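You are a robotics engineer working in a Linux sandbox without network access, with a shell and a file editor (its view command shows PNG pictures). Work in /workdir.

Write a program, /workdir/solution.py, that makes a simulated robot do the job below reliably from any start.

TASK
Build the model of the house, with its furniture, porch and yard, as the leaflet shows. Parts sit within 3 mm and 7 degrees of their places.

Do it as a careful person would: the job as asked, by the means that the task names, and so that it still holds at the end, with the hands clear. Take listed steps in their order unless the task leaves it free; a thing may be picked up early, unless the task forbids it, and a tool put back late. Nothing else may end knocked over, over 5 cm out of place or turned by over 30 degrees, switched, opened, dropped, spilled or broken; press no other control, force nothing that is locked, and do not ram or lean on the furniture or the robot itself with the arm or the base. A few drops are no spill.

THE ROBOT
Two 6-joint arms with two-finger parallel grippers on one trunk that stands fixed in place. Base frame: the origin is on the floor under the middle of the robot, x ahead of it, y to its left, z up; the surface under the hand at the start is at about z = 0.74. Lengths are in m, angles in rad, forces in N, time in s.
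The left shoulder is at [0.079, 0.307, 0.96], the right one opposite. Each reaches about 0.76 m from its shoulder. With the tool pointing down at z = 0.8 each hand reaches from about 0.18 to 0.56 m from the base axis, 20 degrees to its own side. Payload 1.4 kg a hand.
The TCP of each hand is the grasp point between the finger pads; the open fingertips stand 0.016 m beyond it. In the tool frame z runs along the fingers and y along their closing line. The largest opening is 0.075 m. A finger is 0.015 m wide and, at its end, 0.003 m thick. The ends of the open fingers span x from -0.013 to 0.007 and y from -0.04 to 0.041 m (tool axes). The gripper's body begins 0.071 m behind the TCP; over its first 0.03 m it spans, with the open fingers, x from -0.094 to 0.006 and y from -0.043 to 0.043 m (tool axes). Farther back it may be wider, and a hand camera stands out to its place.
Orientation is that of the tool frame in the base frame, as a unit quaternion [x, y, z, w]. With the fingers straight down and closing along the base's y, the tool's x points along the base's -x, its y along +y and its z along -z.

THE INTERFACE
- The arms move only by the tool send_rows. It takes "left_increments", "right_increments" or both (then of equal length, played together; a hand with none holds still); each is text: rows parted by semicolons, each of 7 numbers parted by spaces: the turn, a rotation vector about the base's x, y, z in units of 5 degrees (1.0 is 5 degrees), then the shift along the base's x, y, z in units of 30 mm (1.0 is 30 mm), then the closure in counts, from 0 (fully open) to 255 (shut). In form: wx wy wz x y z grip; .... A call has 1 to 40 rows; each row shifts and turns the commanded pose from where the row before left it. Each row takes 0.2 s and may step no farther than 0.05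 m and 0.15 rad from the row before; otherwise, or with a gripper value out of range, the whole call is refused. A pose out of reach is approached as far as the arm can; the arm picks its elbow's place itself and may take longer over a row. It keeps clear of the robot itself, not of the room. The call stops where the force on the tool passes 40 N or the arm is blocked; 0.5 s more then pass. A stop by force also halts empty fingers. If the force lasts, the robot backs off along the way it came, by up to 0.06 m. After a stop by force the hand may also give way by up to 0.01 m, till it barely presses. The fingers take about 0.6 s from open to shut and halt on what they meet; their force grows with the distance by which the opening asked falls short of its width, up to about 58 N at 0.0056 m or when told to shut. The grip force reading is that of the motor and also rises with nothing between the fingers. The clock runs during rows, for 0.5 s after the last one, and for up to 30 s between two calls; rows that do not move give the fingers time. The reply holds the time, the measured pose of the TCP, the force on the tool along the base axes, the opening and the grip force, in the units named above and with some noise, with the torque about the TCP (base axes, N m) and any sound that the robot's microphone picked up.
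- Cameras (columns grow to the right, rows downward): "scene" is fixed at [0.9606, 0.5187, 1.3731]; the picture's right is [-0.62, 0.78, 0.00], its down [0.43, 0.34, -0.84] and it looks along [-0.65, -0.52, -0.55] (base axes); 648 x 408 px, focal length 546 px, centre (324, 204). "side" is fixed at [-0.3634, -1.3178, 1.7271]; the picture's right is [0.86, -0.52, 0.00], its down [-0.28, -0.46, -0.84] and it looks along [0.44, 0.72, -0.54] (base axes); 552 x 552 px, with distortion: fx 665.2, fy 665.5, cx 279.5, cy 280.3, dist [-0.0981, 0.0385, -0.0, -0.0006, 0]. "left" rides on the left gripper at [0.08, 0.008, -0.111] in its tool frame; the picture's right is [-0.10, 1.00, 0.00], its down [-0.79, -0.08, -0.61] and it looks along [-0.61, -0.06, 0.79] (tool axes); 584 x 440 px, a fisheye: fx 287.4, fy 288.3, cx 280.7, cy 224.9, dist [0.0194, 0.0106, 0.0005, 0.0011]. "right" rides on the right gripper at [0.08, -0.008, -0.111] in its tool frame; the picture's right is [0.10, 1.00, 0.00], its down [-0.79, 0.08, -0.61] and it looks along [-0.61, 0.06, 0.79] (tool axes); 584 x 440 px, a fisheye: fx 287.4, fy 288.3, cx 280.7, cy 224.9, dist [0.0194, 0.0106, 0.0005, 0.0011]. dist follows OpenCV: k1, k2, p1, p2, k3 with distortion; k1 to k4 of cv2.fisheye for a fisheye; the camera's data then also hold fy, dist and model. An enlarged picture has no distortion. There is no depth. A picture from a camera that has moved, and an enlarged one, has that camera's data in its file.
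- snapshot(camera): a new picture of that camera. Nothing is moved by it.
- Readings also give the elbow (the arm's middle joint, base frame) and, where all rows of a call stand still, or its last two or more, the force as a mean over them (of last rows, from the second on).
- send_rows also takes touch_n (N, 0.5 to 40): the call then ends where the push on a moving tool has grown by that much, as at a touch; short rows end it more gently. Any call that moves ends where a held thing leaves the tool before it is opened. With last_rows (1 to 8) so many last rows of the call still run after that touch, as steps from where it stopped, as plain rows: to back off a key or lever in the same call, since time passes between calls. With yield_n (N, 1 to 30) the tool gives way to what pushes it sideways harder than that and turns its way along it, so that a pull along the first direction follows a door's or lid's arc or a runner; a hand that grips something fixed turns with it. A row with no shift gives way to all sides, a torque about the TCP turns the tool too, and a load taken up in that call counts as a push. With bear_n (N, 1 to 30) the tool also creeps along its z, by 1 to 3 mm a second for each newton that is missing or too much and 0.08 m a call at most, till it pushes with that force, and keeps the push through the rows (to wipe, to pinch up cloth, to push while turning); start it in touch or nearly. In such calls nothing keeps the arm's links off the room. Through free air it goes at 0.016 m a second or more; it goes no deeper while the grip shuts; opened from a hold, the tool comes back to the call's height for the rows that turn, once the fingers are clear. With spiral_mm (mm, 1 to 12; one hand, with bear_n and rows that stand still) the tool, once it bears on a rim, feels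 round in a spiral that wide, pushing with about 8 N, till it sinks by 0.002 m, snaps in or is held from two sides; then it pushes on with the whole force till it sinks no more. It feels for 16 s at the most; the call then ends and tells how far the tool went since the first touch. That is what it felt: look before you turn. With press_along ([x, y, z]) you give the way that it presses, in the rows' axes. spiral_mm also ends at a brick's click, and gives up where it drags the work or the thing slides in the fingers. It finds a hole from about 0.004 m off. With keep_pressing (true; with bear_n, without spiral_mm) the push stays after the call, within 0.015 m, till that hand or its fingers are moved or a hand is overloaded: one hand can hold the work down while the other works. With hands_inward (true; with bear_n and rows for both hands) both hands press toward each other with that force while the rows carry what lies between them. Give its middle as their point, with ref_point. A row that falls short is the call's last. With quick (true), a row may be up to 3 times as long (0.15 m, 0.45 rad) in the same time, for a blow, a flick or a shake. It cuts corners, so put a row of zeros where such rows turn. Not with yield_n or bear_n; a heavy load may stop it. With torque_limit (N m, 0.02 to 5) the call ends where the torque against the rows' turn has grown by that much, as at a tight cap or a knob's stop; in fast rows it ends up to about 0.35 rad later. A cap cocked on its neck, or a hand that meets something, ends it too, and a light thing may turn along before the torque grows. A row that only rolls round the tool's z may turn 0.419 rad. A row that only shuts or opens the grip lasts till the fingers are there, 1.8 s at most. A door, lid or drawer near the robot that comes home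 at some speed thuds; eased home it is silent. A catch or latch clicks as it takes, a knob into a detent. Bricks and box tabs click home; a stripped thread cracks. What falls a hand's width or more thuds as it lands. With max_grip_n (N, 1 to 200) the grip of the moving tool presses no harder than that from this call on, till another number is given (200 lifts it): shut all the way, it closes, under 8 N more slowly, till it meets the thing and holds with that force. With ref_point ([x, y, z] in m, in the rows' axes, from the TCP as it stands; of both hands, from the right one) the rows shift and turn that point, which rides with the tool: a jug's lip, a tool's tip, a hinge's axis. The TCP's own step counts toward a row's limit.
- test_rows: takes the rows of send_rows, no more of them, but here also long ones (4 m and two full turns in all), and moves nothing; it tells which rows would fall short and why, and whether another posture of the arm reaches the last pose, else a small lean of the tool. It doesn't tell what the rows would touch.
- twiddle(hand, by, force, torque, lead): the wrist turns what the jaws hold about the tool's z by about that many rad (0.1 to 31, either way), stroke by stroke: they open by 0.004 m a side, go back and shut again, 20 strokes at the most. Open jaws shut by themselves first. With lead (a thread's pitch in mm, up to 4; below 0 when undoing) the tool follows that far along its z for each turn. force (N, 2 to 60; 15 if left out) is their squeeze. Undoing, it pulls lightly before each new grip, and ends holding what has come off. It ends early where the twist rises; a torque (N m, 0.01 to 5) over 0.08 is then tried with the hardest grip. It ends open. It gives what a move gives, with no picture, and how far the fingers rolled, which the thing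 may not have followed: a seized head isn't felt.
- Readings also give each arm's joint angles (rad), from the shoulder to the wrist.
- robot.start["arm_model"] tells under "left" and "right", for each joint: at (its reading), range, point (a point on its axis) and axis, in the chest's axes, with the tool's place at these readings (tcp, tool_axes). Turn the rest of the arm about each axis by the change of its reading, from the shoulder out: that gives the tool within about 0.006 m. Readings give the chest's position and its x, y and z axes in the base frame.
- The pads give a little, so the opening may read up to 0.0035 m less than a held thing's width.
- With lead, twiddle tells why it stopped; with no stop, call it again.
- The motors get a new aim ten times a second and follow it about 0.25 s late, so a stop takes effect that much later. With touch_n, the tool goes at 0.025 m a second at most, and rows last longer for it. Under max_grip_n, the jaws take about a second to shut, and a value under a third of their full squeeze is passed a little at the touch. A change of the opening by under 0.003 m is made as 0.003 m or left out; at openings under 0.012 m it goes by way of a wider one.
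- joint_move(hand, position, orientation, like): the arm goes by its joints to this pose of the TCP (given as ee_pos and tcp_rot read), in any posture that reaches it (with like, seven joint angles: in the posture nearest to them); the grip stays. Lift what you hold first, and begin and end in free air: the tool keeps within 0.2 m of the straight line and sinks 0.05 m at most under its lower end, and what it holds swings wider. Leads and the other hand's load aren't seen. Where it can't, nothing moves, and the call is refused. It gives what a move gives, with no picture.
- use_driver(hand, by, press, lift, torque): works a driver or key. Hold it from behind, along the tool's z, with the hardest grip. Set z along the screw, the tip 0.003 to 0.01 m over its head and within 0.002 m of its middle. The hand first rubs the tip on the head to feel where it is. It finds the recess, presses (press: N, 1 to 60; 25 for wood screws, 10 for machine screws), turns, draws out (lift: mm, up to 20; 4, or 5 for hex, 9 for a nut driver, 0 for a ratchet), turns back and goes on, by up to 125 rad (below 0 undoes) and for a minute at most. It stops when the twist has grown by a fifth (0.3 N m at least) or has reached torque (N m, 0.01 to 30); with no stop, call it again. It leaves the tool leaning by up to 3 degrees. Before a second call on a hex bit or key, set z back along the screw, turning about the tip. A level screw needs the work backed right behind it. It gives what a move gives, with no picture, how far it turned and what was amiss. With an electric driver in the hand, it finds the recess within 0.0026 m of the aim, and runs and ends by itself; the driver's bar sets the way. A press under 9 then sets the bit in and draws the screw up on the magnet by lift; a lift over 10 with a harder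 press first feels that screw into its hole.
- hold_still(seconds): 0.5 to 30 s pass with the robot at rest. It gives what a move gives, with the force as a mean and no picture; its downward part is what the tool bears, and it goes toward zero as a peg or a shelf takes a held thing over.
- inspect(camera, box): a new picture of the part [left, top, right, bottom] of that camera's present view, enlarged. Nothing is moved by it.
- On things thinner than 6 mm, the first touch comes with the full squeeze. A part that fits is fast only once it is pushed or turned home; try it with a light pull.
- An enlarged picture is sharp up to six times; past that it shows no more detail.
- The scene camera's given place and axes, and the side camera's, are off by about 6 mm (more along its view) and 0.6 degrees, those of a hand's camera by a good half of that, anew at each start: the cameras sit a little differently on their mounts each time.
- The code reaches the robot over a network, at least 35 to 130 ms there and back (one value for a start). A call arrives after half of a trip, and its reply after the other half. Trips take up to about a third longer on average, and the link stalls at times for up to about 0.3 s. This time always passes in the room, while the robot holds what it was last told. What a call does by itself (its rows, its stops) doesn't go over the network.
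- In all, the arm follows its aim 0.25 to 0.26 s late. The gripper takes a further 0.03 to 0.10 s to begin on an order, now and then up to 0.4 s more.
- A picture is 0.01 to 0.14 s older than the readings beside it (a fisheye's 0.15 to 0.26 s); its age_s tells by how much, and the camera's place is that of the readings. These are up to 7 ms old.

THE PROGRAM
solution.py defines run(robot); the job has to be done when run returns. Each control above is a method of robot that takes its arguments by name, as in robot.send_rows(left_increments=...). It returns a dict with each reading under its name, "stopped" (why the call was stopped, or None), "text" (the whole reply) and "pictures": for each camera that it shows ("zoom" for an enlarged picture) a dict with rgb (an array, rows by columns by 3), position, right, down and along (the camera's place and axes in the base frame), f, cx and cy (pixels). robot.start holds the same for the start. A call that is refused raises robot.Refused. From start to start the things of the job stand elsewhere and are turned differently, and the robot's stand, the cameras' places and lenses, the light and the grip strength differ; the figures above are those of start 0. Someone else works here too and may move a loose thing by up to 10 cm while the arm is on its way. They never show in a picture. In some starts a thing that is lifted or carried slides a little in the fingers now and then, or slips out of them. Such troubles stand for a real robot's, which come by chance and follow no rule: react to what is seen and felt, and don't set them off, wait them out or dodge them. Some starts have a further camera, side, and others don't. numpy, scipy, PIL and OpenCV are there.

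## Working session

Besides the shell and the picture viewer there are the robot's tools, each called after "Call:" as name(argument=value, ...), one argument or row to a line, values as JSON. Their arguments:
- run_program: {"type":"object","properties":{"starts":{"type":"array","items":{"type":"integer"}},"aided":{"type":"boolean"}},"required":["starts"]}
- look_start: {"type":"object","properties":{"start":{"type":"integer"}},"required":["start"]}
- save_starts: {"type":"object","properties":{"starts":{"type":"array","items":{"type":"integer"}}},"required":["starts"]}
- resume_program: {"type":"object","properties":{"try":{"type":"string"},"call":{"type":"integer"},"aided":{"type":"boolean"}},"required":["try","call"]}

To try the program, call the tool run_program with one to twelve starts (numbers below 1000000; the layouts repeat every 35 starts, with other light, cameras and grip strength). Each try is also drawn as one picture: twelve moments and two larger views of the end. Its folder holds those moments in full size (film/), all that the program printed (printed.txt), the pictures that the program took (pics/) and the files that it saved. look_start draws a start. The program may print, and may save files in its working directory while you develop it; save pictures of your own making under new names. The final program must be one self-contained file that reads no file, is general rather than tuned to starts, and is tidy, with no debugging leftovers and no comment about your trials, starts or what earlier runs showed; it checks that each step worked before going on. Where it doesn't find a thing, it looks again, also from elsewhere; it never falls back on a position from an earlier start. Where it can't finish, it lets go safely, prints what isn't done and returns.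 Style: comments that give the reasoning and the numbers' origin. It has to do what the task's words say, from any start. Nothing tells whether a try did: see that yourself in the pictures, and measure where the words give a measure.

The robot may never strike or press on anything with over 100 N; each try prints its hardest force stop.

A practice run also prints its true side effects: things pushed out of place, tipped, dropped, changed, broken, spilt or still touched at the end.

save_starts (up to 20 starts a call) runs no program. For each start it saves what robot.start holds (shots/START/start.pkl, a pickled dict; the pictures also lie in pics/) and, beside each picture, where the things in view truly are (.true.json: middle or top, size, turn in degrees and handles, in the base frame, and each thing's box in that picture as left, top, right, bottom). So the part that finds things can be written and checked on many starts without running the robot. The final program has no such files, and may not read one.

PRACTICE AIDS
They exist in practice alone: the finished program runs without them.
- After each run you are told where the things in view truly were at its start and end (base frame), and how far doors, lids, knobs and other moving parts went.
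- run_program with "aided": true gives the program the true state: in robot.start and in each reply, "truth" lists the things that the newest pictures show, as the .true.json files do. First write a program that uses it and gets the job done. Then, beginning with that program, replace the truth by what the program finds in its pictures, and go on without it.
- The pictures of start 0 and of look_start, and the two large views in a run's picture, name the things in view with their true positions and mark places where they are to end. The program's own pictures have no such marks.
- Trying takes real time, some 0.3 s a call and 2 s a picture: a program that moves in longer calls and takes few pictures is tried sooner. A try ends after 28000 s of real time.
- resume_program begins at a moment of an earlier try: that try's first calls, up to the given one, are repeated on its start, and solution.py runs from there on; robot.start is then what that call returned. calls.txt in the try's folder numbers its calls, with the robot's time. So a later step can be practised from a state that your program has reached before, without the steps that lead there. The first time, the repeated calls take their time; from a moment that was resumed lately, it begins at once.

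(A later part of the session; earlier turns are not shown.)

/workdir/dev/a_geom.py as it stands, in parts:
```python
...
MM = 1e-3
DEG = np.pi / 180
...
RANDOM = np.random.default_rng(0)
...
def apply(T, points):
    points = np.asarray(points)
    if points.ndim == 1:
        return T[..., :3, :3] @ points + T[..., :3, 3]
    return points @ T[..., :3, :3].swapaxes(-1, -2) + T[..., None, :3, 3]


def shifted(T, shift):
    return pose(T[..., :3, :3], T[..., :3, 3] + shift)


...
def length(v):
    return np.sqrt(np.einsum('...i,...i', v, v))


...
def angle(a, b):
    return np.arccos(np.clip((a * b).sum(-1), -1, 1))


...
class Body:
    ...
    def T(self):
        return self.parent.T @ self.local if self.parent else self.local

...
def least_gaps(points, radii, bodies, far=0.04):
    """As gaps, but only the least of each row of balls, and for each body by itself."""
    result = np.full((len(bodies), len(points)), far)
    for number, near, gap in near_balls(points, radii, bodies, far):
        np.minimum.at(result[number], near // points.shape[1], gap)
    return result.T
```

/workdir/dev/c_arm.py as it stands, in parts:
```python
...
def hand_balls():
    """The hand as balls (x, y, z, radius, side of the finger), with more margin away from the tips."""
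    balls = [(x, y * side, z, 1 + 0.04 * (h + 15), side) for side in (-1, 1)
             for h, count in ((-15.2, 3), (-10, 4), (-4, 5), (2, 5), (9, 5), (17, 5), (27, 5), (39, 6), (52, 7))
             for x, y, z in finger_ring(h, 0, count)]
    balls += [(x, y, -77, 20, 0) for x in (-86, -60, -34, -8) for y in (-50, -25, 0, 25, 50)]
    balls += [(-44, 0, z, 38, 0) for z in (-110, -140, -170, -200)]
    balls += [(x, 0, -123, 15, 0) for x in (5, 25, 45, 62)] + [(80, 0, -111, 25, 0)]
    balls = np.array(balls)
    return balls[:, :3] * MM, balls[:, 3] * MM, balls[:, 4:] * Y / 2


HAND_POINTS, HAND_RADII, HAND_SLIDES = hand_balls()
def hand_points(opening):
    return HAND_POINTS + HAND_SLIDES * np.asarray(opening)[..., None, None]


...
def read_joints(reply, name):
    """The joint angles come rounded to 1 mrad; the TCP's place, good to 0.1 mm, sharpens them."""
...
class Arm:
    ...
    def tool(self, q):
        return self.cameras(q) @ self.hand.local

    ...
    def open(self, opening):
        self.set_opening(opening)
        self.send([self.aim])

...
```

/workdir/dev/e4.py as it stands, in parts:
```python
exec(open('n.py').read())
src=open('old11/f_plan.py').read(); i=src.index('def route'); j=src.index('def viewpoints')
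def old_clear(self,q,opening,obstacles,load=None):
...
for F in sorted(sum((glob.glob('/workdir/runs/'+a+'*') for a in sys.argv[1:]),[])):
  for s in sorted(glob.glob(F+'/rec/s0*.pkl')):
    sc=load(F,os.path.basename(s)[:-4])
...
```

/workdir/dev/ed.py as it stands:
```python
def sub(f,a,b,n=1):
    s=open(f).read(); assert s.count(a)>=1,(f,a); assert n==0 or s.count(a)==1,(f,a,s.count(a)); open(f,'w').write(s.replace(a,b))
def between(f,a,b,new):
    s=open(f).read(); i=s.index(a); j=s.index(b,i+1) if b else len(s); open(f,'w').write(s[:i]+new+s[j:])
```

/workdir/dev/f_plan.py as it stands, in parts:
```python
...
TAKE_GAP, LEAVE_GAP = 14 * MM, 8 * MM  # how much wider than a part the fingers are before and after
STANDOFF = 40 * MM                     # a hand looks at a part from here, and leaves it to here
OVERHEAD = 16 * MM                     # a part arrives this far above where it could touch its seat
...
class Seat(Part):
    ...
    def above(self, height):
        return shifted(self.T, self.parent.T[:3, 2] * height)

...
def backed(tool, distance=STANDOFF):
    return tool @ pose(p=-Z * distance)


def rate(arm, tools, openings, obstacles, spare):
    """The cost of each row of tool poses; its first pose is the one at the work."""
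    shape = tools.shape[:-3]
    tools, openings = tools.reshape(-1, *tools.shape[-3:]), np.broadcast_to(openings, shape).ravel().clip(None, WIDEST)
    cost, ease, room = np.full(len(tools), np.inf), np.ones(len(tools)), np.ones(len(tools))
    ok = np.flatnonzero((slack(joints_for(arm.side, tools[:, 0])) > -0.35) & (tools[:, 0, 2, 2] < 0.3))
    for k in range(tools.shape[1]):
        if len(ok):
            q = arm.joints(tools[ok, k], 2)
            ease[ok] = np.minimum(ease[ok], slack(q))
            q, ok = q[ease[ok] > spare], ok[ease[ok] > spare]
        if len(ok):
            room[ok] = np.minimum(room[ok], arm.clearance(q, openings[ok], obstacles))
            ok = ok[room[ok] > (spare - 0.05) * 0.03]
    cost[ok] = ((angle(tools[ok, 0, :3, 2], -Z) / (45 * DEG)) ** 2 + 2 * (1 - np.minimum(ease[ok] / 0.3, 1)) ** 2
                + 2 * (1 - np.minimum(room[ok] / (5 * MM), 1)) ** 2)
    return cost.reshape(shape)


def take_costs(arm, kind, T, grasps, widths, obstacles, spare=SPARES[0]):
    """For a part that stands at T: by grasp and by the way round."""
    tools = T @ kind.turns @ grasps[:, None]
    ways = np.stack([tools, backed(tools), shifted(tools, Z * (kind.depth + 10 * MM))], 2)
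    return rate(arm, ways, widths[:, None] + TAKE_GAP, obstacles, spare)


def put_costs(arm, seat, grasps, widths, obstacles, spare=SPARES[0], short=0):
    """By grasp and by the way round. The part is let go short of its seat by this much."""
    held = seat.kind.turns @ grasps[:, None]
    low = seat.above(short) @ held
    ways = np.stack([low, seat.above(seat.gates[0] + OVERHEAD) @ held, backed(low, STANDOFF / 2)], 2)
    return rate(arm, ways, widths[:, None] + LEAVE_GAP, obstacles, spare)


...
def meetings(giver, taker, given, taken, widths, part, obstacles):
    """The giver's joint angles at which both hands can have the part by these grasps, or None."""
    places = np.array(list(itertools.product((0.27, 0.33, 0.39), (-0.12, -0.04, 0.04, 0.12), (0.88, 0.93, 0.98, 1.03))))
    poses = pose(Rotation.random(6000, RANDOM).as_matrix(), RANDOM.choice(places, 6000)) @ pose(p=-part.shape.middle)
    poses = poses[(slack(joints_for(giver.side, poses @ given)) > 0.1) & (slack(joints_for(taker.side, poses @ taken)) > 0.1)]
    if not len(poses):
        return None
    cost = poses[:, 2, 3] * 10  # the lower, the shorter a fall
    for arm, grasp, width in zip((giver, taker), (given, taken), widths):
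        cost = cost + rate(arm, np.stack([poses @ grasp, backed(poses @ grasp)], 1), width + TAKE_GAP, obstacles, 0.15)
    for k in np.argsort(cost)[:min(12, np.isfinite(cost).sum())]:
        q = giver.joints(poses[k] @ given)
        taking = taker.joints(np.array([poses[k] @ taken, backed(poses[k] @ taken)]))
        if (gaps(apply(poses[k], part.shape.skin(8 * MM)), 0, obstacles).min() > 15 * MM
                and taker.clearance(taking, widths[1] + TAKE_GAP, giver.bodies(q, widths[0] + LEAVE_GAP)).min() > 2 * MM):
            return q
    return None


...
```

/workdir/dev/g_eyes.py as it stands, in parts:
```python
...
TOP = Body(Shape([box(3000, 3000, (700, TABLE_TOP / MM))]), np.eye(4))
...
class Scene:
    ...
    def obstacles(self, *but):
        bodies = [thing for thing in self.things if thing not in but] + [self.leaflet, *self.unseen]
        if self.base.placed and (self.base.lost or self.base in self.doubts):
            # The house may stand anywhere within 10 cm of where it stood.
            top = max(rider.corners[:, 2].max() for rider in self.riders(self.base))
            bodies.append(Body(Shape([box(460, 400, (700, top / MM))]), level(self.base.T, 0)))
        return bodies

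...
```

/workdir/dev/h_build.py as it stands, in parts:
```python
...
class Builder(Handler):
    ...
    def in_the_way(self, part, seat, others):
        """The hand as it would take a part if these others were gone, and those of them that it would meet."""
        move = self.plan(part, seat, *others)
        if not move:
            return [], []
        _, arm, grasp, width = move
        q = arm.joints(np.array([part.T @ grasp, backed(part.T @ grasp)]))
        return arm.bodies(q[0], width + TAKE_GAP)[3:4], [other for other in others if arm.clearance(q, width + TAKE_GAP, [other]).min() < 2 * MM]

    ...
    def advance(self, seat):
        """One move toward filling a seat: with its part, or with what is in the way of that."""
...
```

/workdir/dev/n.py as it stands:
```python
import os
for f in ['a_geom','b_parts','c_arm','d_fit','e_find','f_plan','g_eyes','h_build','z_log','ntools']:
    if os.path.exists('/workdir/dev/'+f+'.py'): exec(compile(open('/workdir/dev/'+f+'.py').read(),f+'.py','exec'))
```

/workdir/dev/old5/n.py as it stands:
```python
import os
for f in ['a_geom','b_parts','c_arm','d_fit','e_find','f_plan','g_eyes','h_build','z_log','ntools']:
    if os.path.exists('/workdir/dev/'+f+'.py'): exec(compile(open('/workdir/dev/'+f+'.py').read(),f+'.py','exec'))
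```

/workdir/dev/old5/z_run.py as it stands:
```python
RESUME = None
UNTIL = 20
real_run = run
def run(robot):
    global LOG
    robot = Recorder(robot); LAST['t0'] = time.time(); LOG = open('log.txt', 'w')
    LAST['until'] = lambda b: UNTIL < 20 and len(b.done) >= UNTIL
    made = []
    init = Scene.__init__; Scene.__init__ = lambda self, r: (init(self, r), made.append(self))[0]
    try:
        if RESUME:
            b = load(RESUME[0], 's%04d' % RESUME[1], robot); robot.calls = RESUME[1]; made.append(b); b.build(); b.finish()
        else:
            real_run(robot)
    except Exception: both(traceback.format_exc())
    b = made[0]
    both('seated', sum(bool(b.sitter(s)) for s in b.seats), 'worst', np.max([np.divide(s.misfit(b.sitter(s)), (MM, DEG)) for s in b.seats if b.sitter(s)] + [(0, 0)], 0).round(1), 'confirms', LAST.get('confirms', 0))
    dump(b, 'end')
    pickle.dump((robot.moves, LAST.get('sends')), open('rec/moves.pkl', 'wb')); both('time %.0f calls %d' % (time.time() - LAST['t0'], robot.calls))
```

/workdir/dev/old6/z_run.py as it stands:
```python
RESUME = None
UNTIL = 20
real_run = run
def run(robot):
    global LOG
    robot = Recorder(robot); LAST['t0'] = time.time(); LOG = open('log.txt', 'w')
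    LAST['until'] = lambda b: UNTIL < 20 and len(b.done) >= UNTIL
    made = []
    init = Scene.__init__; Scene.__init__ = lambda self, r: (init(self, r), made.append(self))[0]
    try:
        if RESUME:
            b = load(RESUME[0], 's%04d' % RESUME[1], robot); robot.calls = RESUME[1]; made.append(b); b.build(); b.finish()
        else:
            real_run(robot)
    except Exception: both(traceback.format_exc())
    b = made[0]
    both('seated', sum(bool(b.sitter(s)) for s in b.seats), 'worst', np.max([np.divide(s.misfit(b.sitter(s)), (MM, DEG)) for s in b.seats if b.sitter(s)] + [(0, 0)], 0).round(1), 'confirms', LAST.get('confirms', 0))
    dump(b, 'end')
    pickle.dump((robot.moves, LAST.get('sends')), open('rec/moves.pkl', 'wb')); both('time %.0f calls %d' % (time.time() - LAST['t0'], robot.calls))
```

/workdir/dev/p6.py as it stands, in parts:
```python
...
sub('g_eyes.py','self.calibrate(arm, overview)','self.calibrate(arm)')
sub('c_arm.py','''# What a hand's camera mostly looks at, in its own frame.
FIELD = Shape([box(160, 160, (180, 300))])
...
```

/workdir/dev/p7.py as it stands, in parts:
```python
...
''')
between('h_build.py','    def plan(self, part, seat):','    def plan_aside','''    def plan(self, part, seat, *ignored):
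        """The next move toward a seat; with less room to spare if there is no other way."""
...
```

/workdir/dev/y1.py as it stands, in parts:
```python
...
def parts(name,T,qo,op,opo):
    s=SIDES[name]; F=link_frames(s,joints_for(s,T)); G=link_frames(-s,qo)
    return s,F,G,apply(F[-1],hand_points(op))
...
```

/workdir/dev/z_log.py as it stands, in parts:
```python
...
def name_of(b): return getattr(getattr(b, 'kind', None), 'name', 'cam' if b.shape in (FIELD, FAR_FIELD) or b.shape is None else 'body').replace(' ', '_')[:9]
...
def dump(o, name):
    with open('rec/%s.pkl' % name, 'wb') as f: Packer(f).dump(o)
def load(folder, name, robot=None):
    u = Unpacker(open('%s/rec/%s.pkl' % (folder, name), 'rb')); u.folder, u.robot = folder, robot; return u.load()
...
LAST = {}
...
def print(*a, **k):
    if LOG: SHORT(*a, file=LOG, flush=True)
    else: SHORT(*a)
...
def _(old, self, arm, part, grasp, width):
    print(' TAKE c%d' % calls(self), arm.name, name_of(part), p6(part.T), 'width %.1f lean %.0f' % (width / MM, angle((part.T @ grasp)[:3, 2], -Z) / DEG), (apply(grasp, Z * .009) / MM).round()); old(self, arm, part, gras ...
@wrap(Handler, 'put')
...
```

```bash
cd /workdir/dev; cat > e7.py <<'E'
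exec(open('n.py').read())
import re
# least clearance of hand zones to bystanders, per step
def nm(b): return name_of(b) if hasattr(b,'kind') else 'leaflet'
zones={'finger':(HAND_SLIDES[:,1]!=0),'camera':(HAND_SLIDES[:,1]==0)&(HAND_POINTS[:,0]>0),'body':(HAND_SLIDES[:,1]==0)&(HAND_POINTS[:,0]<=0)}
for F in sorted(sum((glob.glob('/workdir/runs/'+a+'*') for a in sys.argv[1:]),[])):
    moves,sends=pickle.load(open(F+'/rec/moves.pkl','rb')); log=open(F+'/log.txt').read()
    marks=sorted(int(os.path.basename(s)[1:5]) for s in glob.glob(F+'/rec/s[01]*.pkl'))
    for c0,c1 in itertools.pairwise(marks):
        m=re.search(r' (TAKE|PUT) c%d (\w+) (\w+) (?:seat |SPOT )?\(([-\d.]+) ([-\d.]+) ([-\d.]+)'%c0,log)
        if not m: continue
        sc=load(F,'s%04d'%c0); arm=sc.arms[m[2]=='right']; h=m[2]
        part=sc.held or min((p for p in sc.parts[1:] if p in sc.things),key=lambda p:length(p.T[:3,3]-np.array([float(m[i]) for i in (4,5,6)])*MM))
        obs=[o for o in sc.obstacles(part) if o not in (TOP,sc.tray,sc.base)]
        qs,ops=[arm.q],[arm.opening]
        for name,k,r in moves[c0:c1]:
            if name=='send_rows' and h+'_increments' in k: qs+=list(np.linspace(qs[-1],read_joints(r,h),9)[1:]); ops+=[r[h+'_opening']]*8
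        pts=apply(arm.tool(np.array(qs)),hand_points(np.array(ops)))
        for z,mask in zones.items():
            g=least_gaps(pts[:,mask],HAND_RADII[mask],obs).min(0)*1e3
            if g.min()<(-0.5 if z=='finger' else 3): print(os.path.basename(F)[:14],'c%d'%c0,m[1],m[3],z,nm(obs[g.argmin()]),'seated' if getattr(obs[g.argmin()],'seated',0) else 'loose','%.1f'%g.min(),flush=True)
E
(timeout 560 python3 e7.py 033_ 028_ > /tmp/o1 2>&1 &) ; timeout 560 python3 e7.py 032_ 029_ > /tmp/o2 2>&1; sleep 15; cat /tmp/o1 /tmp/o2 | wc -l; cat /tmp/o1 /tmp/o2 | sort -k5,5 -k8,8n | head -90
```

```text
50
032_start40 c436 TAKE porch_roo body short_blu loose -2.0
028_start60 c126 TAKE table body long_bric loose -0.5
033_start103 c138 TAKE table body long_bric loose -0.5
028_start49 c134 TAKE table body long_bric loose -0.0
032_start70 c146 TAKE table body long_bric loose -0.0
029_start80 c482 TAKE porch_roo body short_blu loose 0.2
032_start38 c170 TAKE table body long_bric loose 0.7
033_start105 c134 TAKE table body long_bric loose 0.7
032_start50 c706 TAKE long_blue body short_blu loose 0.9
029_start90 c158 TAKE table body long_bric loose 1.1
033_start12 c134 TAKE table body long_bric loose 1.2
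029_start124 c169 TAKE table body long_bric loose 1.3
032_start63 c137 TAKE table body long_bric loose 1.3
029_start32 c141 TAKE table body long_bric loose 1.4
029_start29 c636 TAKE bed body long_blue loose 1.6
028_start52 c102 TAKE sofa body short_blu loose 1.9
033_start14 c135 TAKE table body long_bric loose 2.1
028_start57 c132 TAKE table body long_bric loose 2.4
029_start29 c606 PUT bed body long_blue loose 2.8
033_start85 c278 TAKE short_bri camera long_blue loose -9.3
032_start50 c240 TAKE short_bri camera long_blue loose -9.1
032_start50 c413 TAKE porch_roo camera short_blu loose -6.4
033_start85 c452 TAKE porch_roo camera short_blu loose -5.9
033_start85 c244 TAKE long_bric camera doorway_w seated 1.4
033_start85 c890 PUT long_blue camera long_blue seated 2.2
028_start56 c572 TAKE bed camera short_blu loose 2.4
032_start50 c207 TAKE long_bric camera doorway_w seated 2.5
033_start81 c538 TAKE tree finger doorway_w seated -3.6
029_start90 c438 PUT porch_roo finger doorway_w seated -2.2
033_start103 c407 PUT porch_roo finger doorway_w seated -1.9
033_start79 c418 PUT porch_roo finger doorway_w seated -1.8
033_start105 c643 TAKE long_blue finger upper_flo seated -1.7
029_start124 c107 PUT porch_roo finger short_blu loose -1.6
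029_start30 c655 PUT bed finger upper_flo seated -1.5
029_start30 c954 PUT chimney_p finger roof seated -1.5
028_start59 c663 PUT bed finger upper_flo seated -1.4
032_start71 c622 PUT bed finger upper_flo seated -1.4
032_start38 c708 PUT bed finger upper_flo seated -1.0
032_start42 c643 PUT bed finger upper_flo seated -1.0
033_start16 c635 TAKE bed finger upper_flo seated -0.9
033_start48 c184 TAKE doorway_w finger sofa seated -0.9
033_start14 c648 PUT bed finger upper_flo seated -0.8
028_start60 c647 PUT bed finger upper_flo seated -0.7
029_start32 c672 PUT bed finger upper_flo seated -0.7
032_start93 c643 PUT bed finger upper_flo seated -0.7
028_start57 c611 PUT bed finger upper_flo seated -0.6
032_start63 c398 PUT porch_roo finger doorway_w seated -0.6
033_start16 c642 PUT bed finger upper_flo seated -0.6
028_start52 c709 PUT bed finger upper_flo seated -0.5
029_start34 c914 PUT chimney_p finger roof seated -0.5
```

```bash
cd /workdir/dev; mkdir -p old12; cp [a-h]_*.py old12/; cat > /tmp/e.py <<'E'
exec(open('ed.py').read())
sub('c_arm.py','(x, y, -77, 20, 0)','(x, y, -77, 22, 0)')
sub('c_arm.py','(80, 0, -111, 25, 0)','(80, 0, -111, 29, 0)')
sub('f_plan.py','np.stack([tools, backed(tools), shifted(tools, Z * (kind.depth + 10 * MM))], 2)','np.stack([*approach(tools), shifted(tools, Z * (kind.depth + 10 * MM))], 2)')
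sub('f_plan.py','''    low = seat.above(short) @ held
    ways = np.stack([low, seat.above(seat.gates[0] + OVERHEAD) @ held, backed(low, STANDOFF / 2)], 2)
    return rate(arm, ways, widths[:, None] + LEAVE_GAP, obstacles, spare)
''','''    low, top = seat.above(short) @ held, seat.gates[0] + OVERHEAD
    ways = np.stack([low, seat.above(top) @ held, backed(low, STANDOFF / 2), seat.above(top / 2) @ held], 2)
    return rate(arm, ways, widths[:, None] + LEAVE_GAP, obstacles, spare)
''')
sub('f_plan.py','''def rate(arm,''','''def approach(tool):
    """The poses that are checked of a hand's last stretch. The camera is too small for the two ends to tell all."""
    return [tool, backed(tool), backed(tool, STANDOFF / 2)]


def rate(arm,''')
sub('f_plan.py','np.stack([poses @ grasp, backed(poses @ grasp)], 1)','np.stack(approach(poses @ grasp), 1)')
sub('f_plan.py','np.array([poses[k] @ taken, backed(poses[k] @ taken)])','np.array(approach(poses[k] @ taken))')
sub('h_build.py','np.array([part.T @ grasp, backed(part.T @ grasp)])','np.array(approach(part.T @ grasp))')
E
python3 /tmp/e.py
cat > e8.py <<'E'
import os,sys
D=os.environ.get('D','.')
for f in ['a_geom','b_parts','c_arm','d_fit','e_find','f_plan','g_eyes','h_build']: exec(compile(open(D+'/'+f+'.py').read(),f+'.py','exec'))
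for f in ['z_log','ntools']: exec(compile(open(f+'.py').read(),f+'.py','exec'))
class Done(Exception): pass
out={}
old_next=next_move
def next_move(*a):
    r=old_next(*a); LAST['spare']=a[-1]; return r
for F in sorted(sum((glob.glob('/workdir/runs/'+a+'*') for a in sys.argv[2:]),[])):
  log=open(F+'/log.txt').read()
  for s in sorted(glob.glob(F+'/rec/s0*.pkl')):
    c=int(os.path.basename(s)[1:5])
    if ' TAKE c%d '%c not in log: continue
    sc=load(F,os.path.basename(s)[:-4])
    if len(sc.done)>=20 or sc.doubtful or sc.missing or sc.held: continue
    RANDOM.bit_generator.state=np.random.default_rng(1).bit_generator.state
    def perform(part,action,arm,*rest):
        if action=='take':
            lean=angle((part.T@rest[0])[:3,2],-Z)/DEG
            direct=np.isfinite(put_costs(arm,sc.seats[len(sc.done)],rest[0][None],np.array([rest[1]]),sc.obstacles(part)).min()) if part.kind is sc.seats[len(sc.done)].kind else None
            out[os.path.basename(F),c]=(name_of(part),arm.name,round(lean),direct,LAST['spare'],round(time.time()-t,1))
        raise Done
    sc.perform=perform; t=time.time()
    try: sc.advance(sc.seats[len(sc.done)])
    except Done: pass
    except Trouble: out[os.path.basename(F),c]=('noway',0,0,0,0,round(time.time()-t,1))
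pickle.dump(out,open(sys.argv[1],'wb'))
E
(D=old12 timeout 570 python3 e8.py /tmp/p_old 033_ > /tmp/o1 2>&1 &) ; time timeout 570 python3 e8.py /tmp/p_new 033_ > /tmp/o2 2>&1; tail -3 /tmp/o1 /tmp/o2
cat > e9.py <<'E'
import pickle,sys,numpy as np
a,b=(pickle.load(open(f,'rb')) for f in sys.argv[1:3])
for k in a:
    if k in b and (a[k][0]!=b[k][0] or a[k][3:5]!=b[k][3:5] or abs(a[k][2]-b[k][2])>12): print(k,a[k],b[k])
for d in a,b: print(len(d),'time',sum(v[5] for v in d.values()),'lean',np.mean([v[2] for v in d.values()]),'indirect',sum(v[3]!=True for v in d.values()))
E
python3 e9.py /tmp/p_old /tmp/p_new | sed 's/np.//g' | cut -c1-170
```

```text
('033_start103', 138) ('table', 'left', 10, False_, 0.05, 0.8) ('porch_roo', 'left', 11, None, 0.05, 14.7)
('033_start105', 134) ('table', 'left', 10, False_, 0.05, 0.4) ('table', 'left', 10, False_, 0, 4.0)
('033_start12', 134) ('table', 'left', 10, False_, 0.05, 0.6) ('table', 'left', 5, False_, 0, 3.7)
('033_start12', 615) ('upper_flo', 'right', 10, True_, 0.05, 0.1) ('upper_flo', 'left', 40, True_, 0.05, 0.1)
('033_start12', 673) ('bed', 'left', 31, False_, 0.05, 0.9) ('bed', 'left', 11, False_, 0.05, 0.9)
('033_start81', 740) ('short_bri', 'right', 10, True_, 0.05, 0.7) ('short_bri', 'right', 38, False_, -0.03, 0.6)
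('033_start81', 767) ('short_bri', 'right', 38, False_, -0.03, 0.6) ('short_bri', 'right', 0, True_, 0.05, 0.6)
('033_start85', 278) ('short_bri', 'right', 50, True_, 0.05, 0.1) ('short_blu', 'left', 10, None, 0.05, 1.7)
('033_start85', 452) ('porch_roo', 'left', 30, True_, 0.05, 0.1) ('porch_roo', 'left', 10, False_, 0.05, 0.5)
215 time 47.5 lean 14.297674418604652 indirect 20
215 time 73.0 lean 13.86046511627907 indirect 22
real	1m22.832s
user	1m27.894s
sys	0m0.608s
tail: option used in invalid context -- 3
```

```bash
cd /workdir/dev; python3 - <<'E'
exec(open('ed.py').read())
sub('c_arm.py','(x, y, -77, 22, 0)','(x, y, -77, 20, 0)')
E
(D=old12 timeout 570 python3 e8.py /tmp/p_old 033_ 032_ 029_ 028_ > /tmp/o1 2>&1 &) ; time timeout 570 python3 e8.py /tmp/p_new 033_ 032_ 029_ 028_ > /tmp/o2 2>&1; cat /tmp/o1 /tmp/o2 | tail -n 3; python3 e9.py /tmp/p_old /tmp/p_new | sed 's/np.//g' | cut -c1-170
```

```text
('028_start57', 132) ('table', 'left', 10, False_, 0.05, 0.5) ('table', 'left', 12, False_, 0, 3.9)
('028_start61', 694) ('long_blue', 'left', 24, False_, 0, 1.8) ('long_blue', 'left', 1, False_, 0, 2.5)
('029_start124', 122) ('sofa', 'left', 8, False_, 0.05, 2.4) ('sofa', 'left', 28, False_, 0, 7.9)
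('029_start32', 141) ('table', 'left', 10, False_, 0.05, 0.5) ('table', 'left', 10, False_, 0, 4.2)
('032_start39', 136) ('table', 'left', 10, False_, 0.05, 0.7) ('table', 'left', 11, False_, -0.03, 11.5)
('032_start40', 436) ('porch_roo', 'left', 31, True_, 0, 1.3) ('porch_roo', 'left', 14, True_, 0, 1.4)
('032_start50', 240) ('short_bri', 'right', 50, True_, 0.05, 0.1) ('short_bri', 'right', 37, True_, 0, 0.6)
('032_start50', 413) ('porch_roo', 'left', 30, True_, 0.05, 0.1) ('porch_roo', 'left', 10, False_, 0.05, 0.5)
('032_start50', 706) ('long_blue', 'left', 61, True_, -0.03, 1.7) ('long_blue', 'right', 20, True_, 0.05, 3.0)
('032_start50', 797) ('long_blue', 'left', 4, False_, 0, 1.7) ('long_blue', 'left', 5, False_, -0.03, 2.7)
('033_start103', 138) ('table', 'left', 10, False_, 0.05, 0.8) ('table', 'left', 12, False_, 0, 4.7)
('033_start105', 134) ('table', 'left', 10, False_, 0.05, 0.4) ('table', 'left', 10, False_, 0, 4.7)
('033_start81', 767) ('short_bri', 'right', 38, False_, -0.03, 0.6) ('short_bri', 'right', 0, True_, 0.05, 0.6)
('033_start85', 278) ('short_bri', 'right', 50, True_, 0.05, 0.1) ('short_blu', 'left', 10, None, 0.05, 1.7)
('033_start85', 452) ('porch_roo', 'left', 30, True_, 0.05, 0.1) ('porch_roo', 'left', 10, False_, 0.05, 0.5)
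881 time 209.20000000000002 lean 13.11804767309875 indirect 78
881 time 259.7 lean 12.8683314415437 indirect 80
real	5m1.768s
user	5m4.900s
sys	0m3.955s
```

```bash
cd /workdir/dev; cat z_run.py | head -20; ./mk; python3 -m pyflakes ../solution.py 2>&1 | head -5
```

```text
RESUME = None
UNTIL = 20
MOST = 2000
real_run = run
def run(robot):
    global LOG
    robot = Recorder(robot); LAST['t0'] = time.time(); LOG = open('log.txt', 'w')
    LAST['until'] = lambda b: UNTIL < 20 and len(b.done) >= UNTIL or robot.calls > MOST
    made = []
    init = Scene.__init__; Scene.__init__ = lambda self, r: (init(self, r), made.append(self))[0]
    try:
        if RESUME:
            b = load(RESUME[0], 's%04d' % RESUME[1], robot); robot.calls = RESUME[1]; made.append(b); b.build(); b.finish()
        else:
            real_run(robot)
    except Exception: both(traceback.format_exc())
    b = made[0]
    both('seated', sum(bool(b.sitter(s)) for s in b.seats), 'worst', np.max([np.divide(s.misfit(b.sitter(s)), (MM, DEG)) for s in b.seats if b.sitter(s)] + [(0, 0)], 0).round(1), 'confirms', LAST.get('confirms', 0))
    dump(b, 'end')
    pickle.dump((robot.moves, LAST.get('sends')), open('rec/moves.pkl', 'wb')); both('time %.0f calls %d mem %d' % (time.time() - LAST['t0'], robot.calls, peak()))
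python3.13: No module named pyflakes
```

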